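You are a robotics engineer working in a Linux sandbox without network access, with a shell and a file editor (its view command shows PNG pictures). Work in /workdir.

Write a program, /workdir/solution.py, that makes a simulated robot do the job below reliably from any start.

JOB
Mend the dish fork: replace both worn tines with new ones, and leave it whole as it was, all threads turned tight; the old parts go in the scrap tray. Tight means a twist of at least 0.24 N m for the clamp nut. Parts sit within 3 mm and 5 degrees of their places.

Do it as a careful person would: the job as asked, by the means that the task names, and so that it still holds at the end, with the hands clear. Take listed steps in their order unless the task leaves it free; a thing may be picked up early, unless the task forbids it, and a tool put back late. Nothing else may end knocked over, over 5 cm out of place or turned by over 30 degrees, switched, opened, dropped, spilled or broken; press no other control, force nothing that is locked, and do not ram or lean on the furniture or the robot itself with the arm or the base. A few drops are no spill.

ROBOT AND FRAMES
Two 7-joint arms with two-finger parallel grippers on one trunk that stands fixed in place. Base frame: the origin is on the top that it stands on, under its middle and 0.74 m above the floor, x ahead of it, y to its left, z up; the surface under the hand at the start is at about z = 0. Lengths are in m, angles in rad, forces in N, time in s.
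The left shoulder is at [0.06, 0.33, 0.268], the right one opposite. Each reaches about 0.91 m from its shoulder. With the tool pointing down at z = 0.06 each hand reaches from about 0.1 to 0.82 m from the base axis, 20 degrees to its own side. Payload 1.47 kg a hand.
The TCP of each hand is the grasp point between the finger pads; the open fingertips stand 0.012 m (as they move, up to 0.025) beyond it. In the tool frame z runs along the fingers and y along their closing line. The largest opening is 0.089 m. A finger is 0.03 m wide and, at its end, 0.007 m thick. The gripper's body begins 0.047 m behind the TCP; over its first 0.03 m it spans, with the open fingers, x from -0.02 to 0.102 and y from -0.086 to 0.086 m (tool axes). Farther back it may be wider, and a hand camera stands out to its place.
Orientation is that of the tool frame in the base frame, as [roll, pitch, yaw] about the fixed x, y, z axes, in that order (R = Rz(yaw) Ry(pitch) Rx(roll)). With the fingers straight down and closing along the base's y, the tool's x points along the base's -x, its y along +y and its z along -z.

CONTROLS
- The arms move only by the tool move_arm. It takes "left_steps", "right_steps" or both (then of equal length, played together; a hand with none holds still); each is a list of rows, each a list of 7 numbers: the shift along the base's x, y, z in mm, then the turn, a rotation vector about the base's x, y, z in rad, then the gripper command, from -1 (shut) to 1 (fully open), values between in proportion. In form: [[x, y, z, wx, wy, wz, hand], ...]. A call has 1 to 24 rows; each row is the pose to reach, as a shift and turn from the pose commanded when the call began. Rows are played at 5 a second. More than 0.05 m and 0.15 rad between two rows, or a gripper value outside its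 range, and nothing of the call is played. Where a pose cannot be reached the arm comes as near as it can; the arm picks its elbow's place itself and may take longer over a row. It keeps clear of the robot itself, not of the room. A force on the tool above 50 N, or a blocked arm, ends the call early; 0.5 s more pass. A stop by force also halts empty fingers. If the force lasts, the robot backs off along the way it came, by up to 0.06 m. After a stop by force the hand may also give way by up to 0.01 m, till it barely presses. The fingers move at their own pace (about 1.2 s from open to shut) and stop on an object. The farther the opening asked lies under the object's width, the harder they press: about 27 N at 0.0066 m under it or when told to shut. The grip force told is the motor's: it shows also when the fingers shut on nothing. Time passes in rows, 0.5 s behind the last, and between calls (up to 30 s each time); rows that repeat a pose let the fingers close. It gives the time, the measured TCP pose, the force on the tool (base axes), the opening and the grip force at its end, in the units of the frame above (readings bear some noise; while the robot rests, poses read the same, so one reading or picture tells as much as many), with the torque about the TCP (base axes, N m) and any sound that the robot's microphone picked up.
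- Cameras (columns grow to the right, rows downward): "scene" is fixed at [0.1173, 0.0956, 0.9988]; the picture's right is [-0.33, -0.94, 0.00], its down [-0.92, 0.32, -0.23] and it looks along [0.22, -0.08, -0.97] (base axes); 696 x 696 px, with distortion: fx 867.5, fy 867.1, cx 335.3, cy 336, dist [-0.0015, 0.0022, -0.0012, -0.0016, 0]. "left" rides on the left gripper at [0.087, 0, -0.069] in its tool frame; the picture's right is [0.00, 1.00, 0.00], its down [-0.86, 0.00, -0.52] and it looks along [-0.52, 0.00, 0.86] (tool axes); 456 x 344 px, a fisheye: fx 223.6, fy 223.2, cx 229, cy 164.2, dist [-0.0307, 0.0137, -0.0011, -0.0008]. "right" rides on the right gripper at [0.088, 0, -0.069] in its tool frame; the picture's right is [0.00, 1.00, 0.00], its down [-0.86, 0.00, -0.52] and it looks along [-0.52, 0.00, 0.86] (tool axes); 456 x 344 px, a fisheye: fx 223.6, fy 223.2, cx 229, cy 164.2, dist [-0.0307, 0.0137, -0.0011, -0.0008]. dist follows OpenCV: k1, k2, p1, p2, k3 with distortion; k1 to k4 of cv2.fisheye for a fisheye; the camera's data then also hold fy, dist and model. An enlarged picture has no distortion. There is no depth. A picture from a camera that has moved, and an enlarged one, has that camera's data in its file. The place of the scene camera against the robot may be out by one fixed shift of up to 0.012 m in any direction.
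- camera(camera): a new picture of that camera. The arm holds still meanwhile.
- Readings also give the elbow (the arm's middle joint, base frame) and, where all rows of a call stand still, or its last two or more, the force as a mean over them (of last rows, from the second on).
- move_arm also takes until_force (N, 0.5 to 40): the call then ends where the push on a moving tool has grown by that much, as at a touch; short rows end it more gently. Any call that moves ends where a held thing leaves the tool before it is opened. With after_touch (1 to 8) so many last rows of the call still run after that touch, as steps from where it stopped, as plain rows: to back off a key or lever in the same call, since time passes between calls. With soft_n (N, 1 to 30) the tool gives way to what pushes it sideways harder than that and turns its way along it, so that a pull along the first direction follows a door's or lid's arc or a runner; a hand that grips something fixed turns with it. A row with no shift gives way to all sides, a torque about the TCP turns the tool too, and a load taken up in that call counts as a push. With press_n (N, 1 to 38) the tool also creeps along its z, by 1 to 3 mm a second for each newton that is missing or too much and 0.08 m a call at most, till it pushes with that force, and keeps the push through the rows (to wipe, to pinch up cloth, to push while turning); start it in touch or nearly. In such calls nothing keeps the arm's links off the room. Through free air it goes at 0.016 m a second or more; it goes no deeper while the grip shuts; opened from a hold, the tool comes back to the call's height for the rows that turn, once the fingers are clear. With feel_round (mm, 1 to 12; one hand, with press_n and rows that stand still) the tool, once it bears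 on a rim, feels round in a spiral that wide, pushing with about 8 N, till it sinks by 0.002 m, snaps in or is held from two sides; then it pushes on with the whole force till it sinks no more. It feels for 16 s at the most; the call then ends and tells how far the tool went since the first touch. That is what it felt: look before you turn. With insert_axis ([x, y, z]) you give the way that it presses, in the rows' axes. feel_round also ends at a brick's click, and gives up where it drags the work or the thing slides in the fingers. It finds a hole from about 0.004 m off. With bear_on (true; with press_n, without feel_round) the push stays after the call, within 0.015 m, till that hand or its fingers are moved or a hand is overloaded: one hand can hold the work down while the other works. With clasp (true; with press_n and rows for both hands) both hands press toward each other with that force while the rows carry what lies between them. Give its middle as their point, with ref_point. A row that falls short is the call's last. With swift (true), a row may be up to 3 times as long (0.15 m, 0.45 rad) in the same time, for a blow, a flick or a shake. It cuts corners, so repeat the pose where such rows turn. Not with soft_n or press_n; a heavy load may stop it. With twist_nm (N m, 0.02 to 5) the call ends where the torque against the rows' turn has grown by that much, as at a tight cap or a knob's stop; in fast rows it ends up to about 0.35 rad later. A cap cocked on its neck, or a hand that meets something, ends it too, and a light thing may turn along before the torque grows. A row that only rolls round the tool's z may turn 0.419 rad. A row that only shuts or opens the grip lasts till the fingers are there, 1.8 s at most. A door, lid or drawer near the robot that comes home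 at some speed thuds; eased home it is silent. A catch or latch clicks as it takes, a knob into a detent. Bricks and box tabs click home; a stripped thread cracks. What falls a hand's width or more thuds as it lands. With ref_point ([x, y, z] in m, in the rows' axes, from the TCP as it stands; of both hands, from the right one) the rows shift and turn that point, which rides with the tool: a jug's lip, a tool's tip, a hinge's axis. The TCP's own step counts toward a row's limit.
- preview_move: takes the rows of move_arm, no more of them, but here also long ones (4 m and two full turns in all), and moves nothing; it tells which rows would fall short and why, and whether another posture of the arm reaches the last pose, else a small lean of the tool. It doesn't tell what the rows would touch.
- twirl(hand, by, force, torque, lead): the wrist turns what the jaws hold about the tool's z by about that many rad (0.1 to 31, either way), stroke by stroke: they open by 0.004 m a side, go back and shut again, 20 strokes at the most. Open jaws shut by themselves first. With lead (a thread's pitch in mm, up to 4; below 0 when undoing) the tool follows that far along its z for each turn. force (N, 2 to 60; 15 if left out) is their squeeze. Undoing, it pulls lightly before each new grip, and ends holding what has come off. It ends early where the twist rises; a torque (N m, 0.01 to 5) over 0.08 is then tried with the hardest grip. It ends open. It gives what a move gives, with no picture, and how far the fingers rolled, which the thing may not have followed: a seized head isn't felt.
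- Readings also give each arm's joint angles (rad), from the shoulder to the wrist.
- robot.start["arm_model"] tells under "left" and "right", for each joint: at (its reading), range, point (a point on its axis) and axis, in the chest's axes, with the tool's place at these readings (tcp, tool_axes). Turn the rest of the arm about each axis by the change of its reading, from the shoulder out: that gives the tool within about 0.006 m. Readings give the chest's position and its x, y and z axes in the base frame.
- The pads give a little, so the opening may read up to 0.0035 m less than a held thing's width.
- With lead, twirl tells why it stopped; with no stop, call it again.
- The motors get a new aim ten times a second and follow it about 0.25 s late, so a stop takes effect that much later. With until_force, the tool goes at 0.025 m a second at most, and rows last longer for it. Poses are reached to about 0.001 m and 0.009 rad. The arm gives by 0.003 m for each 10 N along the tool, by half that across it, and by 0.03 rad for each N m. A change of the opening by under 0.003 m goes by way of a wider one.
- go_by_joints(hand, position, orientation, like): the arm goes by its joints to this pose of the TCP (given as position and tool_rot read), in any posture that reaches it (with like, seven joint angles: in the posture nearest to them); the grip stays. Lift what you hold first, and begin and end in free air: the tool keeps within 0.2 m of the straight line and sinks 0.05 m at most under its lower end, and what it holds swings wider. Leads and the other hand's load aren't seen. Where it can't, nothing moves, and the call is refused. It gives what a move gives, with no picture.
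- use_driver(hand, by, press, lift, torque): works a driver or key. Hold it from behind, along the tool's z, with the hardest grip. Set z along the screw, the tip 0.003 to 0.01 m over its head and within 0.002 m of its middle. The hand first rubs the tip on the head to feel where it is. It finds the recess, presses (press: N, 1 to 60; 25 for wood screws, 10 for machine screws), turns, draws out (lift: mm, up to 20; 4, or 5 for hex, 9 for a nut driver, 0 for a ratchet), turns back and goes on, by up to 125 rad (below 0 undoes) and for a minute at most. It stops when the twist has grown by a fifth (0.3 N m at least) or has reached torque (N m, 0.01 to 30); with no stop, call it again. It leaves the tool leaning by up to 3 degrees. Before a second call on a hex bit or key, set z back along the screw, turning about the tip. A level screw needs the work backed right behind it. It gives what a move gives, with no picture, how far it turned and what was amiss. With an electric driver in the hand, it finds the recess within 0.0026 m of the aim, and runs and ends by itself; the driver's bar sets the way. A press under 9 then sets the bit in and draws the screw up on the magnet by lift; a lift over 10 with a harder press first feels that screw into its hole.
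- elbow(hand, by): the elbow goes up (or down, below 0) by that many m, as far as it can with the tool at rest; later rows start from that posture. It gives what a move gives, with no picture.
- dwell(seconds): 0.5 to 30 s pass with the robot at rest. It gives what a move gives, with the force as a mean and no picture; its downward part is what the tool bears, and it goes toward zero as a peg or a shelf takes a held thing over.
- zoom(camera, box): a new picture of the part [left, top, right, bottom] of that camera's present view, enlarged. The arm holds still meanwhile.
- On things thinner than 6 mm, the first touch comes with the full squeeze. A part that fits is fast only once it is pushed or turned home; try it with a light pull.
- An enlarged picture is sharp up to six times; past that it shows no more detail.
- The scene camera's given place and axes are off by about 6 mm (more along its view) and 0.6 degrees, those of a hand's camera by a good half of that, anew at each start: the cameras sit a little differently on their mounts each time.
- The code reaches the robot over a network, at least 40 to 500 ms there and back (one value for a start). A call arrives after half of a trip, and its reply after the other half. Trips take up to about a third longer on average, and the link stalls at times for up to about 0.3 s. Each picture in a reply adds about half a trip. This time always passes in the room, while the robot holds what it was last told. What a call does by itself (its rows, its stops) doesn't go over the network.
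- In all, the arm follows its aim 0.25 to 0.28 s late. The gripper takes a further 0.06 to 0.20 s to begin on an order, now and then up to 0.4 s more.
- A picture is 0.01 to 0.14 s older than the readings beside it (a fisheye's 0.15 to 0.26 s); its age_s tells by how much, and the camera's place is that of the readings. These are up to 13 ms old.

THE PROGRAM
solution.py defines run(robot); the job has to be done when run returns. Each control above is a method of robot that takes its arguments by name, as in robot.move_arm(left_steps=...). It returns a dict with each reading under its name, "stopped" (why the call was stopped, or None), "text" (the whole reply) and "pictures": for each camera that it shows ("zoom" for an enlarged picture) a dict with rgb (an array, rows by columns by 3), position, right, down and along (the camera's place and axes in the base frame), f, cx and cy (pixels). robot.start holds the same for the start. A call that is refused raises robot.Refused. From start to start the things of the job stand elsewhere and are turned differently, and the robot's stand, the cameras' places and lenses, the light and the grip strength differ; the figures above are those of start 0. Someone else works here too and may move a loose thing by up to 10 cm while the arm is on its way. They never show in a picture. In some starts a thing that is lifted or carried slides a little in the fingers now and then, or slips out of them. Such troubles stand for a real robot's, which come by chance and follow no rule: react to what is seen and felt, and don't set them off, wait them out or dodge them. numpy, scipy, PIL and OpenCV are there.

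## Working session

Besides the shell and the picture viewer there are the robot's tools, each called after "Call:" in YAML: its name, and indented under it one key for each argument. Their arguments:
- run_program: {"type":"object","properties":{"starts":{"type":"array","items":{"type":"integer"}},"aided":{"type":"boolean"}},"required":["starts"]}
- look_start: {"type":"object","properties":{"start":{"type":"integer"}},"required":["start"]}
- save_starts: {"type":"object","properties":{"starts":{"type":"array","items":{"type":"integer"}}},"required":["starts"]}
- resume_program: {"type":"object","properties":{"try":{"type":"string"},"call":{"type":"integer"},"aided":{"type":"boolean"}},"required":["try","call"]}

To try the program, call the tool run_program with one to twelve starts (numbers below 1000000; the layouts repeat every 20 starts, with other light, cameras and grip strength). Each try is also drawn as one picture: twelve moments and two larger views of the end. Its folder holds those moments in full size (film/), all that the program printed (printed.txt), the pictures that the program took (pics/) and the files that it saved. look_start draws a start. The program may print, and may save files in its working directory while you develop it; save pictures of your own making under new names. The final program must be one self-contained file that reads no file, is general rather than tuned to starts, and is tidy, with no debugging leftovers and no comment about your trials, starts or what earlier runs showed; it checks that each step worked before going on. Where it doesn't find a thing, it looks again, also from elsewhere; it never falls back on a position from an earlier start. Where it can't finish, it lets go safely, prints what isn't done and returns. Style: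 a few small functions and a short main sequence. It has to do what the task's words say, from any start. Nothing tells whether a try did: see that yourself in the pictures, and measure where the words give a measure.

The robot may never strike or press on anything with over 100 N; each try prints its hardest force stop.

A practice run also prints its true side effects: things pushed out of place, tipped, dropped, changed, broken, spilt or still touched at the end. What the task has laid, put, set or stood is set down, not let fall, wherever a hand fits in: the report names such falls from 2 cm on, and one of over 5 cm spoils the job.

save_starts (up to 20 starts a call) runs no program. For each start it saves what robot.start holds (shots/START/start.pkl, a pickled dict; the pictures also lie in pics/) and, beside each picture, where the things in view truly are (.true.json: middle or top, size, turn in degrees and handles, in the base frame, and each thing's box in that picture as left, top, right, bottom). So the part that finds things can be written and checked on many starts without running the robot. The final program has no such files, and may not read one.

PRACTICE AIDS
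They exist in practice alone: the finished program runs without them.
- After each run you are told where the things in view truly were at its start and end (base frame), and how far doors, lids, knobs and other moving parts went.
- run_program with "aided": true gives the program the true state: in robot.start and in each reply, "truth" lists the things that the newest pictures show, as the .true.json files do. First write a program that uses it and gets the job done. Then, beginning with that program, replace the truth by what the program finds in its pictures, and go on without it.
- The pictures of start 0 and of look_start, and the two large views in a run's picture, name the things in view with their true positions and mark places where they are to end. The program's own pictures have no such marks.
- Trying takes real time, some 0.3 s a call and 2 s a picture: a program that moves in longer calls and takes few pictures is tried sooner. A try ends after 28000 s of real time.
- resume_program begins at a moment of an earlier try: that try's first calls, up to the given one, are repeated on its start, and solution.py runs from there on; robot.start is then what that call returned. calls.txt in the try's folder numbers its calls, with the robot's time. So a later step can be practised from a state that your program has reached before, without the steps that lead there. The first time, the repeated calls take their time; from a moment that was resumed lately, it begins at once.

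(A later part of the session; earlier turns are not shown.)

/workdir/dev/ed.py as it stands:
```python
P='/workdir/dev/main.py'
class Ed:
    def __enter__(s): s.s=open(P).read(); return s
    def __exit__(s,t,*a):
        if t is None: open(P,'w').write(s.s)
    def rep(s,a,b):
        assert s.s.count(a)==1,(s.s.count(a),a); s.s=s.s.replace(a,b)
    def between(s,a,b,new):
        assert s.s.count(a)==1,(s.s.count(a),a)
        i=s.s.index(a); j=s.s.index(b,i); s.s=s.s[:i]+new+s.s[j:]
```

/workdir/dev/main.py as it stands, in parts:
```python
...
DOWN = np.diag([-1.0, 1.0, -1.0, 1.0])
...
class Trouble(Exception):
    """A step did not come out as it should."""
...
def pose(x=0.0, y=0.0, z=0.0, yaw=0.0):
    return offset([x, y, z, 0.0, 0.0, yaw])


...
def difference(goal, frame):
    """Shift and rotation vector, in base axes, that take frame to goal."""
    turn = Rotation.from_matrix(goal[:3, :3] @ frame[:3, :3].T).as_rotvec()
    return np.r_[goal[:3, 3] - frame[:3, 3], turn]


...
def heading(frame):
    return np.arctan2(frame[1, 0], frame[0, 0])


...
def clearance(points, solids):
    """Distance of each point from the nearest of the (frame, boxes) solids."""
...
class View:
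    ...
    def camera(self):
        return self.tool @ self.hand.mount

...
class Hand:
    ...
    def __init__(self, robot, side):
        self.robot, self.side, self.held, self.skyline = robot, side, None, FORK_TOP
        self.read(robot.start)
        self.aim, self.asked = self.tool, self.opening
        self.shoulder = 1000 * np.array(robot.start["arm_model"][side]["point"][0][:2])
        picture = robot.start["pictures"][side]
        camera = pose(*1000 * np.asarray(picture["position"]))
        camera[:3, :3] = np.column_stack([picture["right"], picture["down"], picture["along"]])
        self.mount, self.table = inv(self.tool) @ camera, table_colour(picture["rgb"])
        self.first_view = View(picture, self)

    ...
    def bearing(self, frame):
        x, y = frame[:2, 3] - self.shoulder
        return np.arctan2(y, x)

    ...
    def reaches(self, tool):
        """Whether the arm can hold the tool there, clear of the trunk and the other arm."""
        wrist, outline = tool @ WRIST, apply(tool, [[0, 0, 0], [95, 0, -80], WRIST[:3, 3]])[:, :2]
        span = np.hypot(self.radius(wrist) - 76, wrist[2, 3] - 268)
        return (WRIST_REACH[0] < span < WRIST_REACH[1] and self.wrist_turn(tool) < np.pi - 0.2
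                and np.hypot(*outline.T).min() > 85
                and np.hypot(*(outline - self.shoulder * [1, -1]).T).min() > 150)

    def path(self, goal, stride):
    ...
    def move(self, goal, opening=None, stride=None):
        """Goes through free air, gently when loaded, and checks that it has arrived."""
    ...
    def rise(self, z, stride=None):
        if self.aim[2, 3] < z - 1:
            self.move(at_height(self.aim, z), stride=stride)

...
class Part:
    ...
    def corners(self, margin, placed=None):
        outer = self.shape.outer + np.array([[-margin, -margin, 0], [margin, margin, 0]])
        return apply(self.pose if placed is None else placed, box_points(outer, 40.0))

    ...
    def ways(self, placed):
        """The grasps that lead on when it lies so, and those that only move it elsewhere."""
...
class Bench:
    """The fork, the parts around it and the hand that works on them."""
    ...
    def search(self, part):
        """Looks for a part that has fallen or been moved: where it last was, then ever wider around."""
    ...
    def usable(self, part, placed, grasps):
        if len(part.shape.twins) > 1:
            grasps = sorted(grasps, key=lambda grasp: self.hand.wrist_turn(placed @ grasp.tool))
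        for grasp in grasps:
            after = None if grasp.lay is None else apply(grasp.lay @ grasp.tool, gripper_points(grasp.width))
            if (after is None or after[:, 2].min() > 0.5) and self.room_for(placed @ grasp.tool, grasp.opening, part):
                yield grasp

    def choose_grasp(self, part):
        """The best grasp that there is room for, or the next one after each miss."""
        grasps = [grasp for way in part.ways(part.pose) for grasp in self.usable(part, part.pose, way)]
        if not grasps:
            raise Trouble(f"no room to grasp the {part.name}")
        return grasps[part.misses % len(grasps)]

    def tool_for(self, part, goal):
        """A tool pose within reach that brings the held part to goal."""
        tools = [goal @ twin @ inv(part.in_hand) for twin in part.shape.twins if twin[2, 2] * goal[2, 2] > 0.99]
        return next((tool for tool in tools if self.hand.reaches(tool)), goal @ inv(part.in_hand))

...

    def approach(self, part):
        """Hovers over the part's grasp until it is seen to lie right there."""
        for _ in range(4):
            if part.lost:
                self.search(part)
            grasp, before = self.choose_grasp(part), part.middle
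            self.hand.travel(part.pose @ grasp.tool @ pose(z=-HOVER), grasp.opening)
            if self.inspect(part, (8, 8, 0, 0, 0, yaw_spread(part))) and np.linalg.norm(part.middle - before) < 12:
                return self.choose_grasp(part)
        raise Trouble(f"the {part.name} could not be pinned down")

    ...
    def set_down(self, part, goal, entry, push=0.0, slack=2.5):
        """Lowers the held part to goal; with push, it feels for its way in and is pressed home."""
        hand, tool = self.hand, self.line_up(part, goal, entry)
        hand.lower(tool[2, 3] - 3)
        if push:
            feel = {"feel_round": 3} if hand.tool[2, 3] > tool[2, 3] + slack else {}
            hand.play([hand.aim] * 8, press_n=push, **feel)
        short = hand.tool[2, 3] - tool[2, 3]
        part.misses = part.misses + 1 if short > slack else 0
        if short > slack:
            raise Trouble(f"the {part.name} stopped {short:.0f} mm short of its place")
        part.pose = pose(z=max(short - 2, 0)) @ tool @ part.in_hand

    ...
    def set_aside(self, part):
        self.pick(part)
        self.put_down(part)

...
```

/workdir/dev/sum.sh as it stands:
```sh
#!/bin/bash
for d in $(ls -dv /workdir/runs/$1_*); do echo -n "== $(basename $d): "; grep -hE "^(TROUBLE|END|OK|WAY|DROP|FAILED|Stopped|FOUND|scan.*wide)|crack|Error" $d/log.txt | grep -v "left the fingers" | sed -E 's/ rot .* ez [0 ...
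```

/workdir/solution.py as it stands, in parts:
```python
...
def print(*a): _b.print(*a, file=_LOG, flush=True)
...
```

```bash
cd /workdir/dev && python - <<'E'
from ed import Ed
with Ed() as e:
    e.rep('''                and np.hypot(*outline.T).min() > 85
                and np.hypot(*(outline - self.shoulder * [1, -1]).T).min() > 150)
''','''                and (np.hypot(*outline.T) > [80, 60, 85]).all()
                and (np.hypot(*(outline - self.shoulder * [1, -1]).T) > [125, 100, 135]).all())
''')
    e.between("    def choose_grasp(self, part):","    def tool_for(",'''    def grasps_for(self, part):
        return (grasp for way in part.ways(part.pose) for grasp in self.usable(part, part.pose, way))

    def choose_grasp(self, part):
        """The best grasp that there is room for, or the next one after each miss."""
        grasps = list(itertools.islice(self.grasps_for(part), part.misses + 1))
        if not grasps:
            raise Trouble(f"no room to grasp the {part.name}")
        return grasps[-1]

''')
    e.rep('''            if part.lost:
                self.search(part)
            grasp, before =''','''            if part.lost:
                self.search(part)
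            if not any(self.grasps_for(part)):
                self.make_way(part)
            grasp, before =''')
    e.rep('''    def approach(self, part):''','''    def make_way(self, part):
        """Moves the nearest part that lies loose on the table away from one that it crowds."""
        gaps = {other: clearance(part.corners(0), [(other.pose, [other.shape.outer])]).min()
                for other in self.parts if other is not part and other.grasps and abs(other.pose[2, 3]) < 1}
        other = min(gaps, key=gaps.get, default=None)
        if other and gaps[other] < 35 and any(self.grasps_for(other)):
            self.set_aside(other)

    def approach(self, part):''')
E
cd .. && cat dev/main.py dev/hooks.py dev/slipper.py > solution.py && python -c "import solution" && rm -f log.txt; cd dev; export OMP_NUM_THREADS=1; timeout 300 python mc.py 12 018_start3
```

```text
018_start3 [([136.0, -140.0], 476), ([176.0, -40.0], 388), ([156.0, 40.0], 305)] 2s
    no room to grasp the new tine step 0 up [0. 0. 1.] [365.   6.   8.] rel [106. -69.   8.] yaw 97 gap 2
    no room to grasp the clamp plate step 0 up [0. 0. 1.] [110. -93.   5.] rel [  7. 186.   5.] yaw -19 gap 12
[(('clamp plate', 'fail'), 1), (('clamp plate', 'ok'), 2), (('hood', 'ok'), 3), (('new tine', 'fail'), 1), (('new tine', 'ok'), 2), (('nut', 'ok'), 3)]
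```

Call:
run_program:
  starts: [0,2,5,7,8,9,14,3,10,13,16,6]
  aided: true

```text
start 0: the program ran to its end; ended at 374 s after 109 calls; force stops 0; side effects: none; picture: runs/019_start0/film.png
truly, at the start (base frame, m): new tine middle [0.381, 0.048, 0.009], turned -82.0 degrees; new tine middle [0.437, 0.018, 0.009], turned 87.0 degrees; fork hood middle [0.296, -0.1, 0.065], turned -90.0 degrees; worn tine middle [0.27, -0.011, 0.053], turned -90.0 degrees; worn tine middle [0.322, -0.011, 0.053], turned -90.0 degrees; scrap tray top [0.356, 0.259, 0.004], turned -86.0 degrees; scrap tray middle [0.356, 0.259, 0.015], turned -86.0 degrees; leaflet middle [0.625, -0.03, 0.133], turned -90.0 degrees
truly, at the end (base frame, m): new tine middle [0.381, 0.048, 0.009], turned -82.0 degrees; new tine middle [0.437, 0.018, 0.009], turned 87.0 degrees; clamp plate middle [0.296, -0.1, 0.062], turned -90.0 degrees; clamp nut middle [0.213, -0.124, 0.009], turned 34.0 degrees; fork hood middle [0.045, -0.109, 0.028], turned -94.0 degrees; worn tine middle [0.27, -0.011, 0.053], turned -90.0 degrees; worn tine middle [0.322, -0.011, 0.053], turned -90.0 degrees; scrap tray top [0.356, 0.259, 0.004], turned -86.0 degrees; lane frame middle [0.301, -0.812, 0.033], turned -90.0 degrees; guide rail middle [0.416, -0.82, 0.007], turned -91.0 degrees; number tag middle [0.271, -0.56, 0.024], turned 0.0 degrees; guide rail middle [0.461, -0.82, 0.007], turned -89.0 degrees; tag holder middle [0.271, -0.56, 0.01], turned -90.0 degrees; tag reader middle [0.356, -0.575, 0.008], turned -86.0 degrees; lane roller middle [0.366, -1.044, 0.024], turned -90.0 degrees; stop pin middle [0.361, -0.45, 0.011], turned 90.0 degrees

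start 2: the program ran to its end; ended at 962 s after 296 calls; force stops 0; side effects: df worn2 was dropped, not set down; picture: runs/019_start2/film.png
truly, at the start (base frame, m): new tine middle [0.294, 0.126, 0.009], turned -15.0 degrees; new tine middle [0.469, 0.073, 0.009], turned 100.0 degrees; fork hood middle [0.296, -0.1, 0.065], turned -90.0 degrees; worn tine middle [0.27, -0.011, 0.053], turned -90.0 degrees; worn tine middle [0.322, -0.011, 0.053], turned -90.0 degrees; scrap tray top [0.402, 0.289, 0.004], turned -83.0 degrees; scrap tray middle [0.402, 0.289, 0.015], turned -83.0 degrees; leaflet middle [0.623, -0.05, 0.133], turned -90.0 degrees; stop pin middle [0.361, -0.45, 0.011], turned 90.0 degrees; stop pin middle [0.416, -0.45, 0.011], turned 90.0 degrees; yellow lane button middle [0.271, 0.554, 0.024], turned -90.0 degrees
truly, at the end (base frame, m): new tine middle [0.271, -0.012, 0.053], turned -90.0 degrees; new tine middle [0.323, -0.011, 0.053], turned -90.0 degrees; clamp plate middle [0.297, -0.101, 0.062], turned -90.0 degrees; clamp nut middle [0.296, -0.1, 0.075], turned -114.0 degrees; fork hood middle [0.034, -0.104, 0.028], turned -65.0 degrees; worn tine middle [0.405, 0.269, 0.013], turned 7.0 degrees; worn tine middle [0.391, 0.328, 0.014], turned 10.0 degrees; scrap tray top [0.403, 0.289, 0.004], turned -83.0 degrees; lane frame middle [0.301, -0.812, 0.033], turned -90.0 degrees; guide rail middle [0.416, -0.82, 0.007], turned -91.0 degrees; number tag middle [0.271, -0.56, 0.024], turned 0.0 degrees; guide rail middle [0.461, -0.82, 0.007], turned -89.0 degrees; tag holder middle [0.271, -0.56, 0.01], turned -90.0 degrees; tag reader middle [0.356, -0.575, 0.008], turned -86.0 degrees; lane roller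 middle [0.366, -1.044, 0.024], turned -90.0 degrees; stop bar middle [0.441, -0.6, 0.006], turned -2.0 degrees

start 5: the program ran to its end; ended at 915 s after 248 calls; force stops 0; side effects: none; picture: runs/019_start5/film.png
truly, at the start (base frame, m): new tine middle [0.397, 0.176, 0.009], turned -88.0 degrees; new tine middle [0.458, 0.253, 0.009], turned 95.0 degrees; fork hood middle [0.296, 0.1, 0.065], turned -90.0 degrees; worn tine middle [0.27, 0.189, 0.053], turned -90.0 degrees; worn tine middle [0.322, 0.189, 0.053], turned -90.0 degrees; scrap tray top [0.263, 0.464, 0.004], turned -77.0 degrees; leaflet middle [0.604, 0.143, 0.133], turned -91.0 degrees; scrap tray middle [0.263, 0.464, 0.015], turned -77.0 degrees; stop pin middle [0.416, -0.25, 0.011], turned 90.0 degrees; stop pin middle [0.361, -0.25, 0.011], turned 90.0 degrees
truly, at the end (base frame, m): new tine middle [0.408, 0.176, 0.006], turned -103.0 degrees; new tine middle [0.459, 0.253, 0.009], turned 94.0 degrees; clamp plate middle [0.136, 0.059, 0.005], turned 90.0 degrees; clamp nut middle [0.183, -0.032, 0.009], turned 105.0 degrees; fork hood middle [0.296, -0.079, 0.028], turned -90.0 degrees; worn tine middle [0.266, 0.444, 0.013], turned 13.0 degrees; worn tine middle [0.256, 0.483, 0.013], turned 13.0 degrees; scrap tray top [0.263, 0.464, 0.004], turned -77.0 degrees; leaflet middle [0.604, 0.143, 0.133], turned -91.0 degrees; lane roller middle [0.366, -0.844, 0.024], turned -90.0 degrees; lane roller middle [0.366, -0.886, 0.024], turned -90.0 degrees; lane roller middle [0.366, -0.928, 0.024], turned -90.0 degrees; lane roller middle [0.366, -0.97, 0.024], turned -90.0 degrees; roller holder middle [0.366, -0.95, 0.014], turned -90.0 degrees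; lane frame middle [0.301, -0.612, 0.033], turned -90.0 degrees; brake roller middle [0.366, -1.012, 0.024], turned -90.0 degrees

start 7: the program ran to its end; ended at 935 s after 265 calls; force stops 0; side effects: none; picture: runs/019_start7/film.png
truly, at the start (base frame, m): new tine middle [0.446, 0.153, 0.009], turned -96.0 degrees; new tine middle [0.161, 0.037, 0.009], turned -75.0 degrees; fork hood middle [0.296, 0.0, 0.065], turned -90.0 degrees; worn tine middle [0.27, 0.089, 0.053], turned -90.0 degrees; worn tine middle [0.322, 0.089, 0.053], turned -90.0 degrees; scrap tray top [0.268, 0.397, 0.004], turned -103.0 degrees; stop pin middle [0.416, -0.35, 0.011], turned 90.0 degrees; stop pin middle [0.361, -0.35, 0.011], turned 90.0 degrees; thumb nut middle [0.416, -0.41, 0.009], turned 90.0 degrees; thumb nut middle [0.356, -0.41, 0.009], turned 90.0 degrees; tag reader middle [0.356, -0.475, 0.008], turned -86.0 degrees; scrap tray middle [0.268, 0.397, 0.015], turned -103.0 degrees; stop bar middle [0.441, -0.5, 0.006], turned -2.0 degrees; number tag middle [0.271, -0.46, 0.024], turned 0.0 degrees; tag holder middle [0.271, -0.46, 0.01], turned -90.0 degrees; leaflet middle [0.62, 0.129, 0.133], turned -91.0 degrees
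truly, at the end (base frame, m): new tine middle [0.446, 0.153, 0.009], turned -96.0 degrees; new tine middle [0.211, 0.064, 0.009], turned -84.0 degrees; clamp plate middle [0.315, -0.161, 0.005], turned -90.0 degrees; clamp nut middle [0.439, -0.021, 0.009], turned -76.0 degrees; fork hood middle [0.176, -0.159, 0.028], turned -90.0 degrees; worn tine middle [0.282, 0.421, 0.025], turned 167.0 degrees; worn tine middle [0.266, 0.418, 0.013], turned -13.0 degrees; scrap tray top [0.268, 0.397, 0.004], turned -103.0 degrees; lane frame middle [0.301, -0.712, 0.033], turned -90.0 degrees; lane roller middle [0.366, -0.944, 0.024], turned -90.0 degrees; guide rail middle [0.416, -0.72, 0.007], turned -91.0 degrees; lane roller middle [0.366, -0.986, 0.024], turned -90.0 degrees; guide rail middle [0.461, -0.72, 0.007], turned -89.0 degrees; lane roller middle [0.366, -1.028, 0.024], turned -90.0 degrees; scrap tray middle [0.268, 0.397, 0.015], turned -103.0 degrees; roller holder middle [0.366, -1.05, 0.014], turned -90.0 degrees

start 8: the program ran to its end; ended at 827 s after 231 calls; force stops 0; side effects: df worn1 was dropped, not set down; picture: runs/019_start8/film.png
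truly, at the start (base frame, m): new tine middle [0.375, 0.275, 0.009], turned -91.0 degrees; new tine middle [0.429, 0.317, 0.009], turned -93.0 degrees; fork hood middle [0.296, 0.2, 0.065], turned -90.0 degrees; worn tine middle [0.27, 0.289, 0.053], turned -90.0 degrees; worn tine middle [0.322, 0.289, 0.053], turned -90.0 degrees; scrap tray top [0.246, 0.57, 0.004], turned -58.0 degrees; leaflet middle [0.603, 0.249, 0.133], turned -94.0 degrees; stop pin middle [0.361, -0.15, 0.011], turned 90.0 degrees; stop pin middle [0.416, -0.15, 0.011], turned 90.0 degrees; scrap tray middle [0.246, 0.57, 0.015], turned -58.0 degrees; thumb nut middle [0.416, -0.21, 0.009], turned 90.0 degrees; thumb nut middle [0.356, -0.21, 0.009], turned 90.0 degrees
truly, at the end (base frame, m): new tine middle [0.182, 0.202, 0.009], turned -90.0 degrees; new tine middle [0.429, 0.317, 0.009], turned -93.0 degrees; clamp plate middle [0.337, 0.46, 0.005], turned -90.0 degrees; clamp nut middle [0.395, 0.059, 0.009], turned 165.0 degrees; fork hood middle [0.297, 0.02, 0.028], turned -90.0 degrees; worn tine middle [0.259, 0.55, 0.014], turned 39.0 degrees; worn tine middle [0.234, 0.587, 0.013], turned 32.0 degrees; scrap tray top [0.246, 0.57, 0.004], turned -58.0 degrees; lane roller middle [0.366, -0.786, 0.024], turned -90.0 degrees; lane roller middle [0.366, -0.828, 0.024], turned -90.0 degrees; lane roller middle [0.366, -0.744, 0.024], turned -90.0 degrees; lane roller middle [0.366, -0.87, 0.024], turned -90.0 degrees; roller holder middle [0.366, -0.85, 0.014], turned -90.0 degrees; brake roller middle [0.366, -0.912, 0.024], turned -90.0 degrees; lane roller middle [0.366, -0.954, 0.024], turned -90.0 degrees; stop pin middle [0.361, -0.15, 0.011], turned 90.0 degrees

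start 9: the program ran to its end; ended at 846 s after 224 calls; force stops 0; side effects: none; picture: runs/019_start9/film.png
truly, at the start (base frame, m): new tine middle [0.159, 0.061, 0.009], turned -125.0 degrees; new tine middle [0.29, 0.201, 0.009], turned 0.0 degrees; fork hood middle [0.296, -0.05, 0.065], turned -90.0 degrees; worn tine middle [0.27, 0.039, 0.053], turned -90.0 degrees; worn tine middle [0.322, 0.039, 0.053], turned -90.0 degrees; scrap tray top [0.28, 0.351, 0.004], turned -112.0 degrees; stop pin middle [0.416, -0.4, 0.011], turned 90.0 degrees; scrap tray middle [0.28, 0.351, 0.015], turned -112.0 degrees; stop pin middle [0.361, -0.4, 0.011], turned 90.0 degrees; thumb nut middle [0.416, -0.46, 0.009], turned 90.0 degrees; thumb nut middle [0.356, -0.46, 0.009], turned 90.0 degrees; tag reader middle [0.356, -0.525, 0.008], turned -86.0 degrees; number tag middle [0.271, -0.51, 0.024], turned 0.0 degrees; stop bar middle [0.441, -0.55, 0.006], turned -2.0 degrees; tag holder middle [0.271, -0.51, 0.01], turned -90.0 degrees; yellow lane button middle [0.271, 0.604, 0.024], turned -90.0 degrees
truly, at the end (base frame, m): new tine middle [0.221, 0.063, 0.018], turned -106.0 degrees; new tine middle [0.323, 0.039, 0.053], turned -90.0 degrees; clamp plate middle [0.437, -0.031, 0.005], turned -92.0 degrees; clamp nut middle [0.177, -0.05, 0.009], turned -103.0 degrees; fork hood middle [0.136, -0.15, 0.028], turned -90.0 degrees; worn tine middle [0.271, 0.334, 0.013], turned -22.0 degrees; worn tine middle [0.288, 0.371, 0.013], turned 158.0 degrees; scrap tray top [0.28, 0.351, 0.004], turned -112.0 degrees; lane frame middle [0.301, -0.762, 0.033], turned -90.0 degrees; guide rail middle [0.416, -0.77, 0.007], turned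 -91.0 degrees; lane roller middle [0.366, -0.994, 0.024], turned -90.0 degrees; scrap tray middle [0.28, 0.351, 0.015], turned -112.0 degrees; guide rail middle [0.461, -0.77, 0.007], turned -89.0 degrees; lane roller middle [0.366, -1.036, 0.024], turned -90.0 degrees; number tag middle [0.271, -0.51, 0.024], turned 0.0 degrees; tag holder middle [0.271, -0.51, 0.01], turned -90.0 degrees

start 14: the program ran to its end; ended at 803 s after 195 calls; force stops 0; side effects: none; picture: runs/019_start14/film.png
truly, at the start (base frame, m): new tine middle [0.108, 0.14, 0.009], turned 113.0 degrees; new tine middle [0.419, 0.138, 0.009], turned -59.0 degrees; fork hood middle [0.296, 0.1, 0.065], turned -90.0 degrees; worn tine middle [0.27, 0.189, 0.053], turned -90.0 degrees; worn tine middle [0.322, 0.189, 0.053], turned -90.0 degrees; scrap tray top [0.341, 0.516, 0.004], turned -106.0 degrees; leaflet middle [0.617, 0.177, 0.133], turned -90.0 degrees; scrap tray middle [0.341, 0.516, 0.015], turned -106.0 degrees; stop pin middle [0.416, -0.25, 0.011], turned 90.0 degrees; stop pin middle [0.361, -0.25, 0.011], turned 90.0 degrees
truly, at the end (base frame, m): new tine middle [0.108, 0.14, 0.009], turned 113.0 degrees; new tine middle [0.423, 0.142, 0.009], turned -59.0 degrees; clamp plate middle [0.337, 0.34, 0.005], turned -90.0 degrees; clamp nut middle [0.178, -0.021, 0.009], turned -105.0 degrees; fork hood middle [0.296, -0.08, 0.028], turned -90.0 degrees; worn tine middle [0.334, 0.497, 0.013], turned -16.0 degrees; worn tine middle [0.346, 0.536, 0.013], turned -16.0 degrees; leaflet middle [0.617, 0.177, 0.133], turned -90.0 degrees; lane roller middle [0.366, -0.844, 0.024], turned -90.0 degrees; lane roller middle [0.366,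 -0.886, 0.024], turned -90.0 degrees; lane roller middle [0.366, -0.928, 0.024], turned -90.0 degrees; lane roller middle [0.366, -0.97, 0.024], turned -90.0 degrees; roller holder middle [0.366, -0.95, 0.014], turned -90.0 degrees; lane frame middle [0.301, -0.612, 0.033], turned -90.0 degrees; brake roller middle [0.366, -1.012, 0.024], turned -90.0 degrees; guide rail middle [0.416, -0.62, 0.007], turned -91.0 degrees

start 3: the program ran to its end; ended at 178 s after 90 calls; force stops 0; side effects: none; picture: runs/019_start3/film.png
truly, at the start (base frame, m): new tine middle [0.369, 0.033, 0.009], turned -88.0 degrees; new tine middle [0.434, 0.057, 0.009], turned -89.0 degrees; fork hood middle [0.296, -0.1, 0.065], turned -90.0 degrees; worn tine middle [0.27, -0.011, 0.053], turned -90.0 degrees; worn tine middle [0.322, -0.011, 0.053], turned -90.0 degrees; scrap tray top [0.327, 0.318, 0.004], turned -77.0 degrees; leaflet middle [0.588, -0.07, 0.133], turned -90.0 degrees; scrap tray middle [0.327, 0.318, 0.015], turned -77.0 degrees
truly, at the end (base frame, m): new tine middle [0.369, 0.033, 0.009], turned -88.0 degrees; new tine middle [0.434, 0.057, 0.009], turned -89.0 degrees; clamp plate middle [0.296, -0.1, 0.062], turned -90.0 degrees; clamp nut middle [0.296, -0.1, 0.076], turned -90.0 degrees; fork hood middle [0.191, -0.267, 0.028], turned 66.0 degrees; worn tine middle [0.27, -0.011, 0.053], turned -90.0 degrees; worn tine middle [0.322, -0.011, 0.053], turned -90.0 degrees; scrap tray top [0.327, 0.318, 0.004], turned -77.0 degrees; lane frame middle [0.301, -0.812, 0.033], turned -90.0 degrees; guide rail middle [0.416, -0.82, 0.007], turned -91.0 degrees; number tag middle [0.271, -0.56, 0.024], turned 0.0 degrees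; guide rail middle [0.461, -0.82, 0.007], turned -89.0 degrees; tag holder middle [0.271, -0.56, 0.01], turned -90.0 degrees; tag reader middle [0.356, -0.575, 0.008], turned -86.0 degrees; lane roller middle [0.366, -1.044, 0.024], turned -90.0 degrees; stop bar middle [0.441, -0.6, 0.006], turned -2.0 degrees

start 10: the program ran to its end; ended at 189 s after 92 calls; force stops 0; side effects: none; picture: runs/019_start10/film.png
truly, at the start (base frame, m): new tine middle [0.136, 0.047, 0.009], turned 77.0 degrees; new tine middle [0.424, 0.031, 0.009], turned -75.0 degrees; fork hood middle [0.296, -0.1, 0.065], turned -90.0 degrees; worn tine middle [0.27, -0.011, 0.053], turned -90.0 degrees; worn tine middle [0.322, -0.011, 0.053], turned -90.0 degrees; scrap tray top [0.305, 0.257, 0.004], turned -85.0 degrees; scrap tray middle [0.305, 0.257, 0.015], turned -85.0 degrees; leaflet middle [0.603, -0.048, 0.133], turned -89.0 degrees
truly, at the end (base frame, m): new tine middle [0.136, 0.047, 0.009], turned 77.0 degrees; new tine middle [0.424, 0.031, 0.009], turned -75.0 degrees; clamp plate middle [0.296, -0.1, 0.062], turned -90.0 degrees; clamp nut middle [0.296, -0.1, 0.076], turned -90.0 degrees; fork hood middle [0.175, -0.237, 0.028], turned 65.0 degrees; worn tine middle [0.27, -0.011, 0.054], turned -90.0 degrees; worn tine middle [0.322, -0.011, 0.054], turned -90.0 degrees; lane frame middle [0.301, -0.812, 0.033], turned -90.0 degrees; stop pin middle [0.361, -0.45, 0.011], turned 90.0 degrees; guide rail middle [0.416, -0.82, 0.007], turned -91.0 degrees; stop pin middle [0.416, -0.45, 0.011], turned 90.0 degrees; number tag middle [0.271, -0.56, 0.024], turned 0.0 degrees; thumb nut middle [0.356, -0.51, 0.009], turned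 90.0 degrees; tag holder middle [0.271, -0.56, 0.01], turned -90.0 degrees; guide rail middle [0.461, -0.82, 0.007], turned -89.0 degrees; tag reader middle [0.356, -0.575, 0.008], turned -86.0 degrees

start 13: the program ran to its end; ended at 938 s after 277 calls; force stops 0; side effects: none; picture: runs/019_start13/film.png
truly, at the start (base frame, m): new tine middle [0.382, 0.179, 0.009], turned 104.0 degrees; new tine middle [0.463, 0.115, 0.009], turned -85.0 degrees; fork hood middle [0.296, 0.0, 0.065], turned -90.0 degrees; worn tine middle [0.27, 0.089, 0.053], turned -90.0 degrees; worn tine middle [0.322, 0.089, 0.053], turned -90.0 degrees; scrap tray top [0.367, 0.411, 0.004], turned -74.0 degrees; leaflet middle [0.615, 0.077, 0.133], turned -90.0 degrees; scrap tray middle [0.367, 0.411, 0.015], turned -74.0 degrees; stop pin middle [0.416, -0.35, 0.011], turned 90.0 degrees; stop pin middle [0.361, -0.35, 0.011], turned 90.0 degrees
truly, at the end (base frame, m): new tine middle [0.27, 0.114, 0.053], turned -90.0 degrees; new tine middle [0.409, 0.085, 0.009], turned -90.0 degrees; clamp plate middle [0.297, -0.161, 0.005], turned -90.0 degrees; clamp nut middle [0.175, 0.0, 0.009], turned -105.0 degrees; fork hood middle [0.156, -0.139, 0.028], turned -90.0 degrees; worn tine middle [0.362, 0.431, 0.013], turned 16.0 degrees; worn tine middle [0.357, 0.388, 0.013], turned 16.0 degrees; leaflet middle [0.615, 0.077, 0.133], turned -90.0 degrees; lane frame middle [0.301, -0.712, 0.033], turned -90.0 degrees; lane roller middle [0.366, -0.944, 0.024], turned -90.0 degrees; guide rail middle [0.416, -0.72, 0.007], turned -91.0 degrees; lane roller middle [0.366, -0.986, 0.024], turned -90.0 degrees; guide rail middle [0.461, -0.72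, 0.007], turned -89.0 degrees; lane roller middle [0.366, -1.028, 0.024], turned -90.0 degrees; scrap tray middle [0.367, 0.411, 0.015], turned -74.0 degrees; roller holder middle [0.366, -1.05, 0.014], turned -90.0 degrees

start 16: the program ran to its end; ended at 959 s after 287 calls; force stops 0; side effects: df worn2 was dropped, not set down; picture: runs/019_start16/film.png
truly, at the start (base frame, m): new tine middle [0.376, 0.162, 0.009], turned -84.0 degrees; new tine middle [0.465, 0.152, 0.009], turned -86.0 degrees; fork hood middle [0.296, 0.1, 0.065], turned -90.0 degrees; worn tine middle [0.27, 0.189, 0.053], turned -90.0 degrees; worn tine middle [0.322, 0.189, 0.053], turned -90.0 degrees; scrap tray top [0.264, 0.488, 0.004], turned -75.0 degrees; leaflet middle [0.597, 0.152, 0.133], turned -91.0 degrees; scrap tray middle [0.264, 0.488, 0.015], turned -75.0 degrees; stop pin middle [0.416, -0.25, 0.011], turned 90.0 degrees; stop pin middle [0.361, -0.25, 0.011], turned 90.0 degrees
truly, at the end (base frame, m): new tine middle [0.374, 0.163, 0.009], turned -81.0 degrees; new tine middle [0.465, 0.152, 0.009], turned -86.0 degrees; clamp plate middle [0.416, -0.141, 0.005], turned -90.0 degrees; clamp nut middle [0.156, 0.058, 0.009], turned -105.0 degrees; fork hood middle [0.357, 0.341, 0.028], turned -90.0 degrees; worn tine middle [0.275, 0.453, 0.013], turned 15.0 degrees; worn tine middle [0.265, 0.501, 0.013], turned 11.0 degrees; scrap tray top [0.265, 0.483, 0.004], turned -75.0 degrees; leaflet middle [0.597, 0.152, 0.133], turned -91.0 degrees; lane roller middle [0.366, -0.844, 0.024], turned -90.0 degrees; lane roller middle [0.366, -0.886, 0.024], turned -90.0 degrees; lane roller middle [0.366, -0.928, 0.024],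 turned -90.0 degrees; lane roller middle [0.366, -0.97, 0.024], turned -90.0 degrees; roller holder middle [0.366, -0.95, 0.014], turned -90.0 degrees; lane frame middle [0.301, -0.612, 0.033], turned -90.0 degrees; brake roller middle [0.366, -1.012, 0.024], turned -90.0 degrees

start 6: the program ran to its end; ended at 881 s after 253 calls; force stops 0; side effects: none; picture: runs/019_start6/film.png
truly, at the start (base frame, m): new tine middle [0.367, 0.022, 0.009], turned -82.0 degrees; new tine middle [0.458, 0.048, 0.009], turned 109.0 degrees; fork hood middle [0.296, -0.1, 0.065], turned -90.0 degrees; worn tine middle [0.27, -0.011, 0.053], turned -90.0 degrees; worn tine middle [0.322, -0.011, 0.053], turned -90.0 degrees; scrap tray top [0.333, 0.254, 0.004], turned -97.0 degrees; scrap tray middle [0.333, 0.254, 0.015], turned -97.0 degrees; leaflet middle [0.625, -0.03, 0.133], turned -90.0 degrees; yellow lane button middle [0.271, 0.554, 0.024], turned -90.0 degrees
truly, at the end (base frame, m): new tine middle [0.269, -0.011, 0.053], turned -90.0 degrees; new tine middle [0.408, 0.01, 0.012], turned -1.0 degrees; clamp plate middle [0.156, 0.04, 0.005], turned -90.0 degrees; clamp nut middle [0.176, -0.043, 0.009], turned 75.0 degrees; fork hood middle [0.137, -0.14, 0.028], turned -90.0 degrees; worn tine middle [0.335, 0.272, 0.01], turned -8.0 degrees; worn tine middle [0.33, 0.233, 0.013], turned -7.0 degrees; scrap tray top [0.333, 0.254, 0.004], turned -97.0 degrees; leaflet middle [0.625, -0.03, 0.133], turned -90.0 degrees; lane frame middle [0.301, -0.812, 0.033], turned -90.0 degrees; scrap tray middle [0.333, 0.254, 0.015], turned -97.0 degrees; guide rail middle [0.416, -0.82, 0.007], turned -91.0 degrees; number tag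 middle [0.271, -0.56, 0.024], turned 0.0 degrees; guide rail middle [0.461, -0.82, 0.007], turned -89.0 degrees; tag holder middle [0.271, -0.56, 0.01], turned -90.0 degrees; tag reader middle [0.356, -0.575, 0.008], turned -86.0 degrees
```

```bash
cd /workdir; for d in $(ls -dv runs/019_*); do echo -n "== $(basename $d): "; grep -hE "^(TROUBLE|END|OK|WAY|DROP|FAILED|Stopped|FOUND|scan.*wide)|crack|Error" $d/log.txt | grep -v "left the fingers" | sed -E 's/TROUBLE [0-9]+/T/; s/^scan ([0-9]+) wide.*/w/; s/^OK.*/ok/; s/^WAY.*/WAY/; s/FOUND/F/; s/ +/ /g; s/\[ /[/g; s/\. / /g; s/\.\]/]/g; s/ the / /g; s/ of its place//; s/END sim/END/; s/Not done.*//' | cut -c1-66 | uniq | head -22 | tr '\n' '|'; echo; done
```

```text
== 019_start0: DROP nut [250 -82 123]|F 19 [213 -124 9] tilt 180 s0.76 true 180 e0|T left hand did not arrive (stopped in row 4 (left hand): arm was |T left hand did not arrive (None)|Stopped: left hand did not arrive (None) |T left hand did not arrive (None)|END 374 real 736|
== 019_start2: DROP nut [175 -40 124]|F 19 [172 -39 9] tilt 0 s0.85 true 0 e0|DROP worn tine [406 273 123]|w|F 33 [391 328 14] tilt 91 s0.62 true 90 e1|ok|DROP hood [136 -140 42]|T left hand did not arrive (None)|Stopped: left hand did not arrive (None) |T left hand did not arrive (None)|END 960 real 1526|
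== 019_start3: DROP hood [296 -99 94]|F 15 [296 -100 67] tilt 0 s0.87 true 0 e1|DROP hood [136 -140 141]|T left hand did not arrive (None)|Stopped: left hand did not arrive (None) |T left hand did not arrive (None)|END 177 real 433|
== 019_start5: DROP clamp plate [275 34 124]|F 23 [284 3 20] tilt 80 s0.58 true 0 e140|T no room to grasp clamp plate|w|F 27 [150 40 5] tilt 0 s0.96 true 0 e0|F 49 [412 179 7] tilt 178 s0.85 true 179 e1|WAY|T no room to set down new tine|Stopped: no room to set down new tine |T no room to set down new tine|END 915 real 1989|
== 019_start6: DROP worn tine [345 213 122]|F 35 [339 157 21] tilt 164 s0.79 true 163 e1|WAY|ok|DROP new tine [361 6 123]|F 52 [359 5 34] tilt 164 s0.82 true 17 e6|WAY|T no room to set down new tine|Stopped: no room to set down new tine |T no room to set down new tine|END 881 real 1936|
== 019_start7: T right hand did not arrive (None)|DROP clamp plate [296 -0 83]|F 24 [296 0 63] tilt 0 s0.95 true 0 e1|DROP clamp plate [295 0 83]|F 27 [296 -0 62] tilt 0 s0.91 true 0 e1|DROP worn tine [294 144 124]|F 42 [300 125 56] tilt 90 s0.54 true 90 e6|WAY|F 53 [210 57 5] tilt 178 s0.76 true 1 e6|WAY|T no room to set down new tine|Stopped: no room to set down new tine |T no room to set down new tine|END 935 real 1974|
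== 019_start8: DROP nut [261 147 123]|F 17 [221 88 9] tilt 0 s0.88 true 0 e1|DROP worn tine [299 388 122]|F 36 [304 386 16] tilt 89 s0.60 true 90 e0|WAY|DROP worn tine [254 551 124]|F 40 [258 550 15] tilt 86 s0.57 true 90 e1|DROP new tine [271 289 122]|F 44 [178 262 2] tilt 179 s0.74 true 0 e7|WAY|T no room to set down new tine|Stopped: no room to set down new tine |T no room to set down new tine|END 827 real 1687|
== 019_start9: DROP worn tine [322 38 123]|F 28 [396 48 3] tilt 179 s0.76 true 0 e6|WAY|ok|DROP new tine [236 42 123]|F 52 [214 46 12] tilt 174 s0.83 true 5 e6|WAY|T no room to set down new tine|Stopped: no room to set down new tine |T no room to set down new tine|END 846 real 1776|
== 019_start10: DROP hood [296 -101 83]|F 15 [296 -100 67] tilt 0 s0.78 true 0 e1|DROP hood [136 -141 140]|T left hand did not arrive (None)|F 20 [175 -237 29] tilt 179 s0.80 true 180 e1|T left hand did not arrive (None)|Stopped: left hand did not arrive (None) |T left hand did not arrive (None)|END 188 real 351|
== 019_start13: T scrap tray is not where it was seen|DROP new tine [384 180 29]|F 44 [383 180 2] tilt 180 s0.78 true 0 e7|WAY|F 48 [385 180 8] tilt 0 s0.71 true 0 e1|ok|DROP new tine [322 89 122]|F 58 [415 83 3] tilt 178 s0.75 true 0 e6|WAY|T no room to set down new tine|Stopped: no room to set down new tine |T no room to set down new tine|END 938 real 2125|
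== 019_start14: DROP new tine [420 138 36]|F 42 [420 138 3] tilt 178 s0.77 true 0 e6|WAY|T no room to set down new tine|Stopped: no room to set down new tine |T no room to set down new tine|END 803 real 1796|
== 019_start16: DROP hood [300 -59 142]|F 15 [341 -94 28] tilt 90 s0.83 true 90 e1|WAY|T left hand did not arrive (None)|WAY|DROP clamp plate [233 -128 126]|F 35 [247 -105 6] tilt 0 s0.90 true 0 e1|DROP worn tine [258 509 123]|F 43 [263 506 7] tilt 179 s0.77 true 0 e6|F 54 [374 162 2] tilt 179 s0.78 true 0 e7|WAY|T no room to set down new tine|Stopped: no room to set down new tine |T no room to set down new tine|END 959 real 1894|
```

```bash
cd /workdir && for s in 0 2 3 7 16; do echo "== $s"; L=runs/019_start$s/log.txt; n=$(grep -n "did not arrive" $L | head -1 | cut -d: -f1); sed -n "$((n>4?n-4:1)),$((n+3))p" $L | grep "^    #" | sed -E 's/ Tz [-0-9.]+//; s/ +/ /g; s/left hand out of reach, approached as far as the arm can//' | cut -c1-300; done; grep -hE "^    #[0-9]+ [0-9]+s move r" runs/019_start{0,2,3,10}/log.txt | sed -E 's/ F \[.*Tz [-0-9.]+//' | cut -c1-200
```

```text
== 0
 #79 355s move l [ 136.5 -139.4 211.2] rot -0.002 -0.002 -0.002 o 71.5 g 0 F [-0.2, 0.4, 0.7] q [2.1, 0.0, -0.7, 2.0, 0.0, 1.1, 1.4] ez 0.56 
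 #80 356s move l [ 138. -135.3 208.8] rot 0.002 -0.002 -0.222 o 88.7 g 0 F [-0.8, -0.6, 0.2] q [2.1, 0.0, -0.7, 2.1, 0.0, 1.1, 1.2] ez 0.56 ['stops so far: 1', 'stopped in row 4 (left hand): the arm was blocked (arm near the other arm); the commanded pose is now the measured one']
 #83 358s move l [ 138. -135.5 211.5] rot 0.002 -0.002 -0.222 o 88.7 g 0 F [0.2, -0.3, 0.6] q [2.1, 0.0, -0.7, 2.1, 0.0, 1.1, 1.2] ez 0.56 {'until_force': 15} [': row 1 (row 1: the arm would meet the other arm; short by 0.003 m and 0.0 rad)', 'stops so far: 1']
== 2
 #266 935s move l [ 135.5 -139.7 210.4] rot 0.002 0.002 0.004 o 55.2 g 28 F [-0.2, 0.1, -0.1] q [0.8, 0.0, 0.6, 2.0, -0.0, 1.1, 1.4] ez 0.56 
 #267 939s move l [ 152.2 -103.5 209.9] rot -0.004 0.000 -1.836 o 88.6 g 0 F [0.4, 0.5, -0.3] q [0.8, -0.1, 0.6, 2.2, 0.1, 1.0, -0.5] ez 0.57 [': row 15 (row 15: the arm would meet the other arm; short by 0.002 m and 0.105 rad)', 'the right upper arm leant on something, up to 7 N', 'heard: thud']
 #270 941s move l [ 152.3 -103.6 209.9] rot -0.004 0.000 -1.834 o 88.6 g 0 F [0.1, -1.2, 1.3] q [0.8, -0.1, 0.6, 2.2, 0.1, 1.0, -0.5] ez 0.57 {'until_force': 15} [': row 1 (row 1: the arm would meet the other arm; short by 0.005 m and 0.0 rad)']
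== 3
 #64 157s move l [ 136.2 -139.4 211.5] rot -0.004 -0.004 0.002 o 0.2 g 22 F [-0.6, 0.3, -0.8] q [1.6, 0.0, -0.2, 2.1, 0.0, 1.1, 1.4] ez 0.56 
 #65 160s move l [ 151.8 -104.2 210.9] rot -0.002 0.000 -1.763 o 88.7 g 0 F [0.4, 0.0, -0.2] q [1.5, -0.1, -0.1, 2.2, -0.0, 1.0, -0.4] ez 0.56 [': row 14 (row 14: the arm would meet the other arm; short by 0.001 m and 0.052 rad)']
 #68 163s move l [ 151.5 -104.7 212.9] rot -0.002 0.000 -1.761 o 88.7 g 0 F [1.9, 0.7, 0.7] q [1.5, -0.1, -0.1, 2.2, -0.0, 1.0, -0.4] ez 0.56 {'until_force': 15} [': row 2 (row 2: the arm would meet the other arm; short by 0.008 m and 0.0 rad)']
== 7
 #1 1s move r [ 432.4 -329.1 349.6] rot 0.000 -0.002 3.141 o 88.9 g 0 F [0.0, 0.3, 0.1] q [-0.9, -0.5, 0.7, 2.0, 0.3, 1.5, 2.8] ez 0.54 
 #2 6s move r [ 249.8 -790.9 350.2] rot 0.001 0.010 1.965 o 88.9 g 0 F [-0.6, 0.0, 0.3] q [-3.1, -0.3, 1.7, 1.6, 0.3, 1.5, 2.9] ez 0.54 ['right hand out of reach, approached as far as the arm can: row 18 (row 18: joint 1 at its end (1 is at the shoulder); short by 0.014 m and 0.035 rad)']
 #5 9s move l [431.1 388.5 342.6] rot -0.002 0.000 3.142 o 88.6 g 0 F [-0.1, 0.4, -0.7] q [-0.6, -0.4, 0.3, 2.1, 0.1, 1.4, 2.9] ez 0.56 {'until_force': 15} 
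 #6 11s move r [ 241.5 -793.7 348.7] rot -0.000 0.017 1.956 o 88.9 g 0 F [0.1, 0.2, -0.7] q [-3.1, -0.4, 1.5, 1.6, 0.4, 1.5, 2.8] ez 0.54 
== 16
 #60 167s move l [329.9 -91.2 80.7] rot -0.004 -1.044 -2.164 o 34.2 g 28 F [-0.1, 0.0, -0.5] q [0.7, 0.4, -0.1, 2.2, 1.3, 1.1, -2.5] ez 0.51 
 #61 169s move l [329.2 -91.5 165.6] rot -0.004 -1.044 -2.164 o 34.2 g 28 F [0.8, -0.8, -0.1] q [0.7, 0.2, -0.1, 2.2, 1.2, 1.2, -2.3] ez 0.54 
 #62 174s move l [ 176.3 -105.8 167.3] rot 0.009 0.426 -1.602 o 34.2 g 28 F [-0.5, -0.4, -0.8] q [1.2, 0.3, 0.2, 1.8, -0.2, 1.5, -0.2] ez 0.53 [': row 17 (row 17: the arm would meet the other arm; short by 0.011 m and 0.105 rad)']
 #65 177s move l [ 175.3 -117.8 193.7] rot 0.009 0.424 -1.602 o 34.2 g 28 F [0.4, 0.5, 0.6] q [0.9, 0.4, 0.5, 1.7, -0.3, 1.6, -0.1] ez 0.52 {'until_force': 15} 
    #1 6s move r [ 299.2 -757.5  351.8] rot 0.001 0.000 1.513 o 88.7 g 0 q [0.2, 0.2, -1.4, 1.6, 0.2, 1.5, -2.7] ez 0.56  
    #2 8s move r [ 241.5 -794.5  348.9] rot -0.000 0.000 1.374 o 88.7 g 0 q [-0.0, 0.2, -1.3, 1.6, 0.2, 1.5, -2.7] ez 0.55  
    #1 2s move r [ 369.1 -129.   350.6] rot -0.000 0.000 3.141 o 88.6 g 0 q [0.9, -0.4, -0.3, 2.1, -0.1, 1.5, -2.5] ez 0.56  
    #2 7s move r [ 298.6 -758.   349.8] rot 0.000 -0.002 1.501 o 88.6 g 0 q [0.1, 0.1, -1.3, 1.6, 0.1, 1.5, -2.7] ez 0.56  
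    #3 9s move r [ 240.2 -796.3  350.8] rot 0.002 -0.004 1.367 o 88.6 g 0 q [-0.1, 0.2, -1.3, 1.6, 0.2, 1.5, -2.7] ez 0.55  
    #1 1s move r [ 377.7 -103.1  349.9] rot -0.000 0.000 -3.141 o 88.7 g 0 q [0.8, -0.3, -0.2, 2.0, -0.1, 1.4, -2.5] ez 0.56  
    #2 7s move r [ 325.3 -738.7  351.6] rot -0.000 -0.003 1.527 o 88.7 g 0 q [-0.0, 0.1, -1.0, 1.6, 0.1, 1.5, -2.6] ez 0.56  
    #3 9s move r [ 239.2 -796.4  351.8] rot 0.002 -0.002 1.323 o 88.7 g 0 q [-0.2, 0.2, -1.2, 1.6, 0.2, 1.5, -2.6] ez 0.56  
    #1 6s move r [ 298.9 -757.4  352.1] rot -0.000 -0.004 1.494 o 88.9 g 0 q [0.1, 0.1, -1.3, 1.6, 0.1, 1.5, -2.7] ez 0.56  
    #2 7s move r [ 241.5 -797.7  351.6] rot 0.004 0.000 1.361 o 88.9 g 0 q [-0.1, 0.3, -1.3, 1.6, 0.3, 1.5, -2.7] ez 0.55  
```

```bash
cd /workdir && python - <<'E'
import cv2,numpy as np,glob
ims=[cv2.resize(cv2.imread(sorted(glob.glob(f'runs/019_start{s}/trouble_*_scene.jpg'))[1]),(520,520)) for s in (0,2,3)]
cv2.imwrite('tmp/m.png',np.hstack(ims))
E
```

```text
(no output)
```

View /workdir/tmp/m.png

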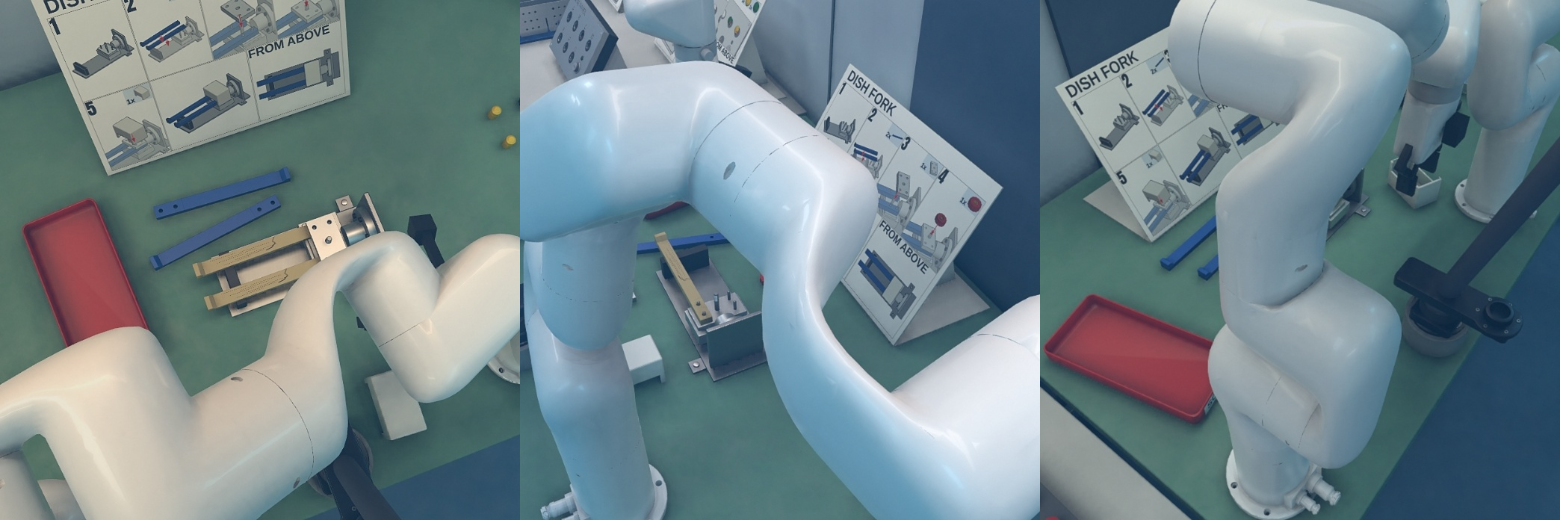

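```bash
cd /workdir && cat > dev/e9.py <<'E'


def run(robot):
    import re
    b = Bench(robot); L, Rr = b.hand, b.spare
    goal = pose(yaw=-0.9 - Rr.bearing(Rr.aim)) @ Rr.aim
    goal[:3, 3] = [*Rr.shoulder + 290 * np.array([np.cos(-0.9), np.sin(-0.9)]), 350]
    Rr.rise(350); Rr.move(goal)
    L.rise(350); L.move(pose(300, 50, 300, -0.9) @ DOWN @ pose(yaw=np.pi))
    print('left', L.tool[:3, 3], heading(L.tool), L.joints)
    first = True
    for bear, rad in ((-1.57, 520), (-2.0, 560)):
        p = [*(Rr.shoulder + rad * np.array([np.cos(bear), np.sin(bear)])) / 1000, 0.35]
        try:
            r = robot.go_by_joints(hand='right', position=p, orientation=[np.pi, 0, bear], like=[bear, 0.3, 0, 1.6, 0, 1.3, 0])
            print('parked', r['right_position'], r['right_joint angles'], r['stopped'])
        except robot.Refused as e: print('refused', e); continue
        for centre, name, angs, far in ((Rr.shoulder, 'arm', (0.5, 0.8, 1.1, 1.4), 330), (np.zeros(2), 'post', (-1.2, -0.6, 0, 0.8), 240)):
            if name == 'post' and bear != -1.57: continue
            for z in (30, 140, 230):
                out = []
                for a in angs:
                    o = []
                    for rel in (0, np.pi / 2, np.pi, -np.pi / 2):
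                        ds = far - 10 * np.arange(22); fr = [pose(*(centre + d * np.array([np.cos(a), np.sin(a)])), z, a + rel + np.pi) @ DOWN for d in ds]
                        rows = [[*difference(f, L.aim).tolist(), 1.0] for f in fr]
                        t = robot.preview_move(left_steps=rows)['text']
                        if first: print(t[:900]); first = False
                        m = re.search(r'row (\d+)[^a-z]*([a-z0-9 \']*)', t[t.find('short') - 200 if t.find('short') > 200 else 0:]) if 'short' in t else None
                        ms = re.findall(r'row (\d+): ([a-z0-9 \']*)', t)
                        o.append(f"{ds[int(ms[0][0]) - 1]}{'a' if 'other' in ms[0][1] else 'b' if 'body' in ms[0][1] else '?'}" if ms else '-')
                    out.append(' '.join(o))
                print(name, z, ' | '.join(out))
    import cv2; cv2.imwrite('scene.jpg', robot.camera(camera='scene')['pictures']['scene']['rgb'][:, :, ::-1])
E
cat dev/main.py dev/e9.py > solution.py
```

```text
(no output)
```

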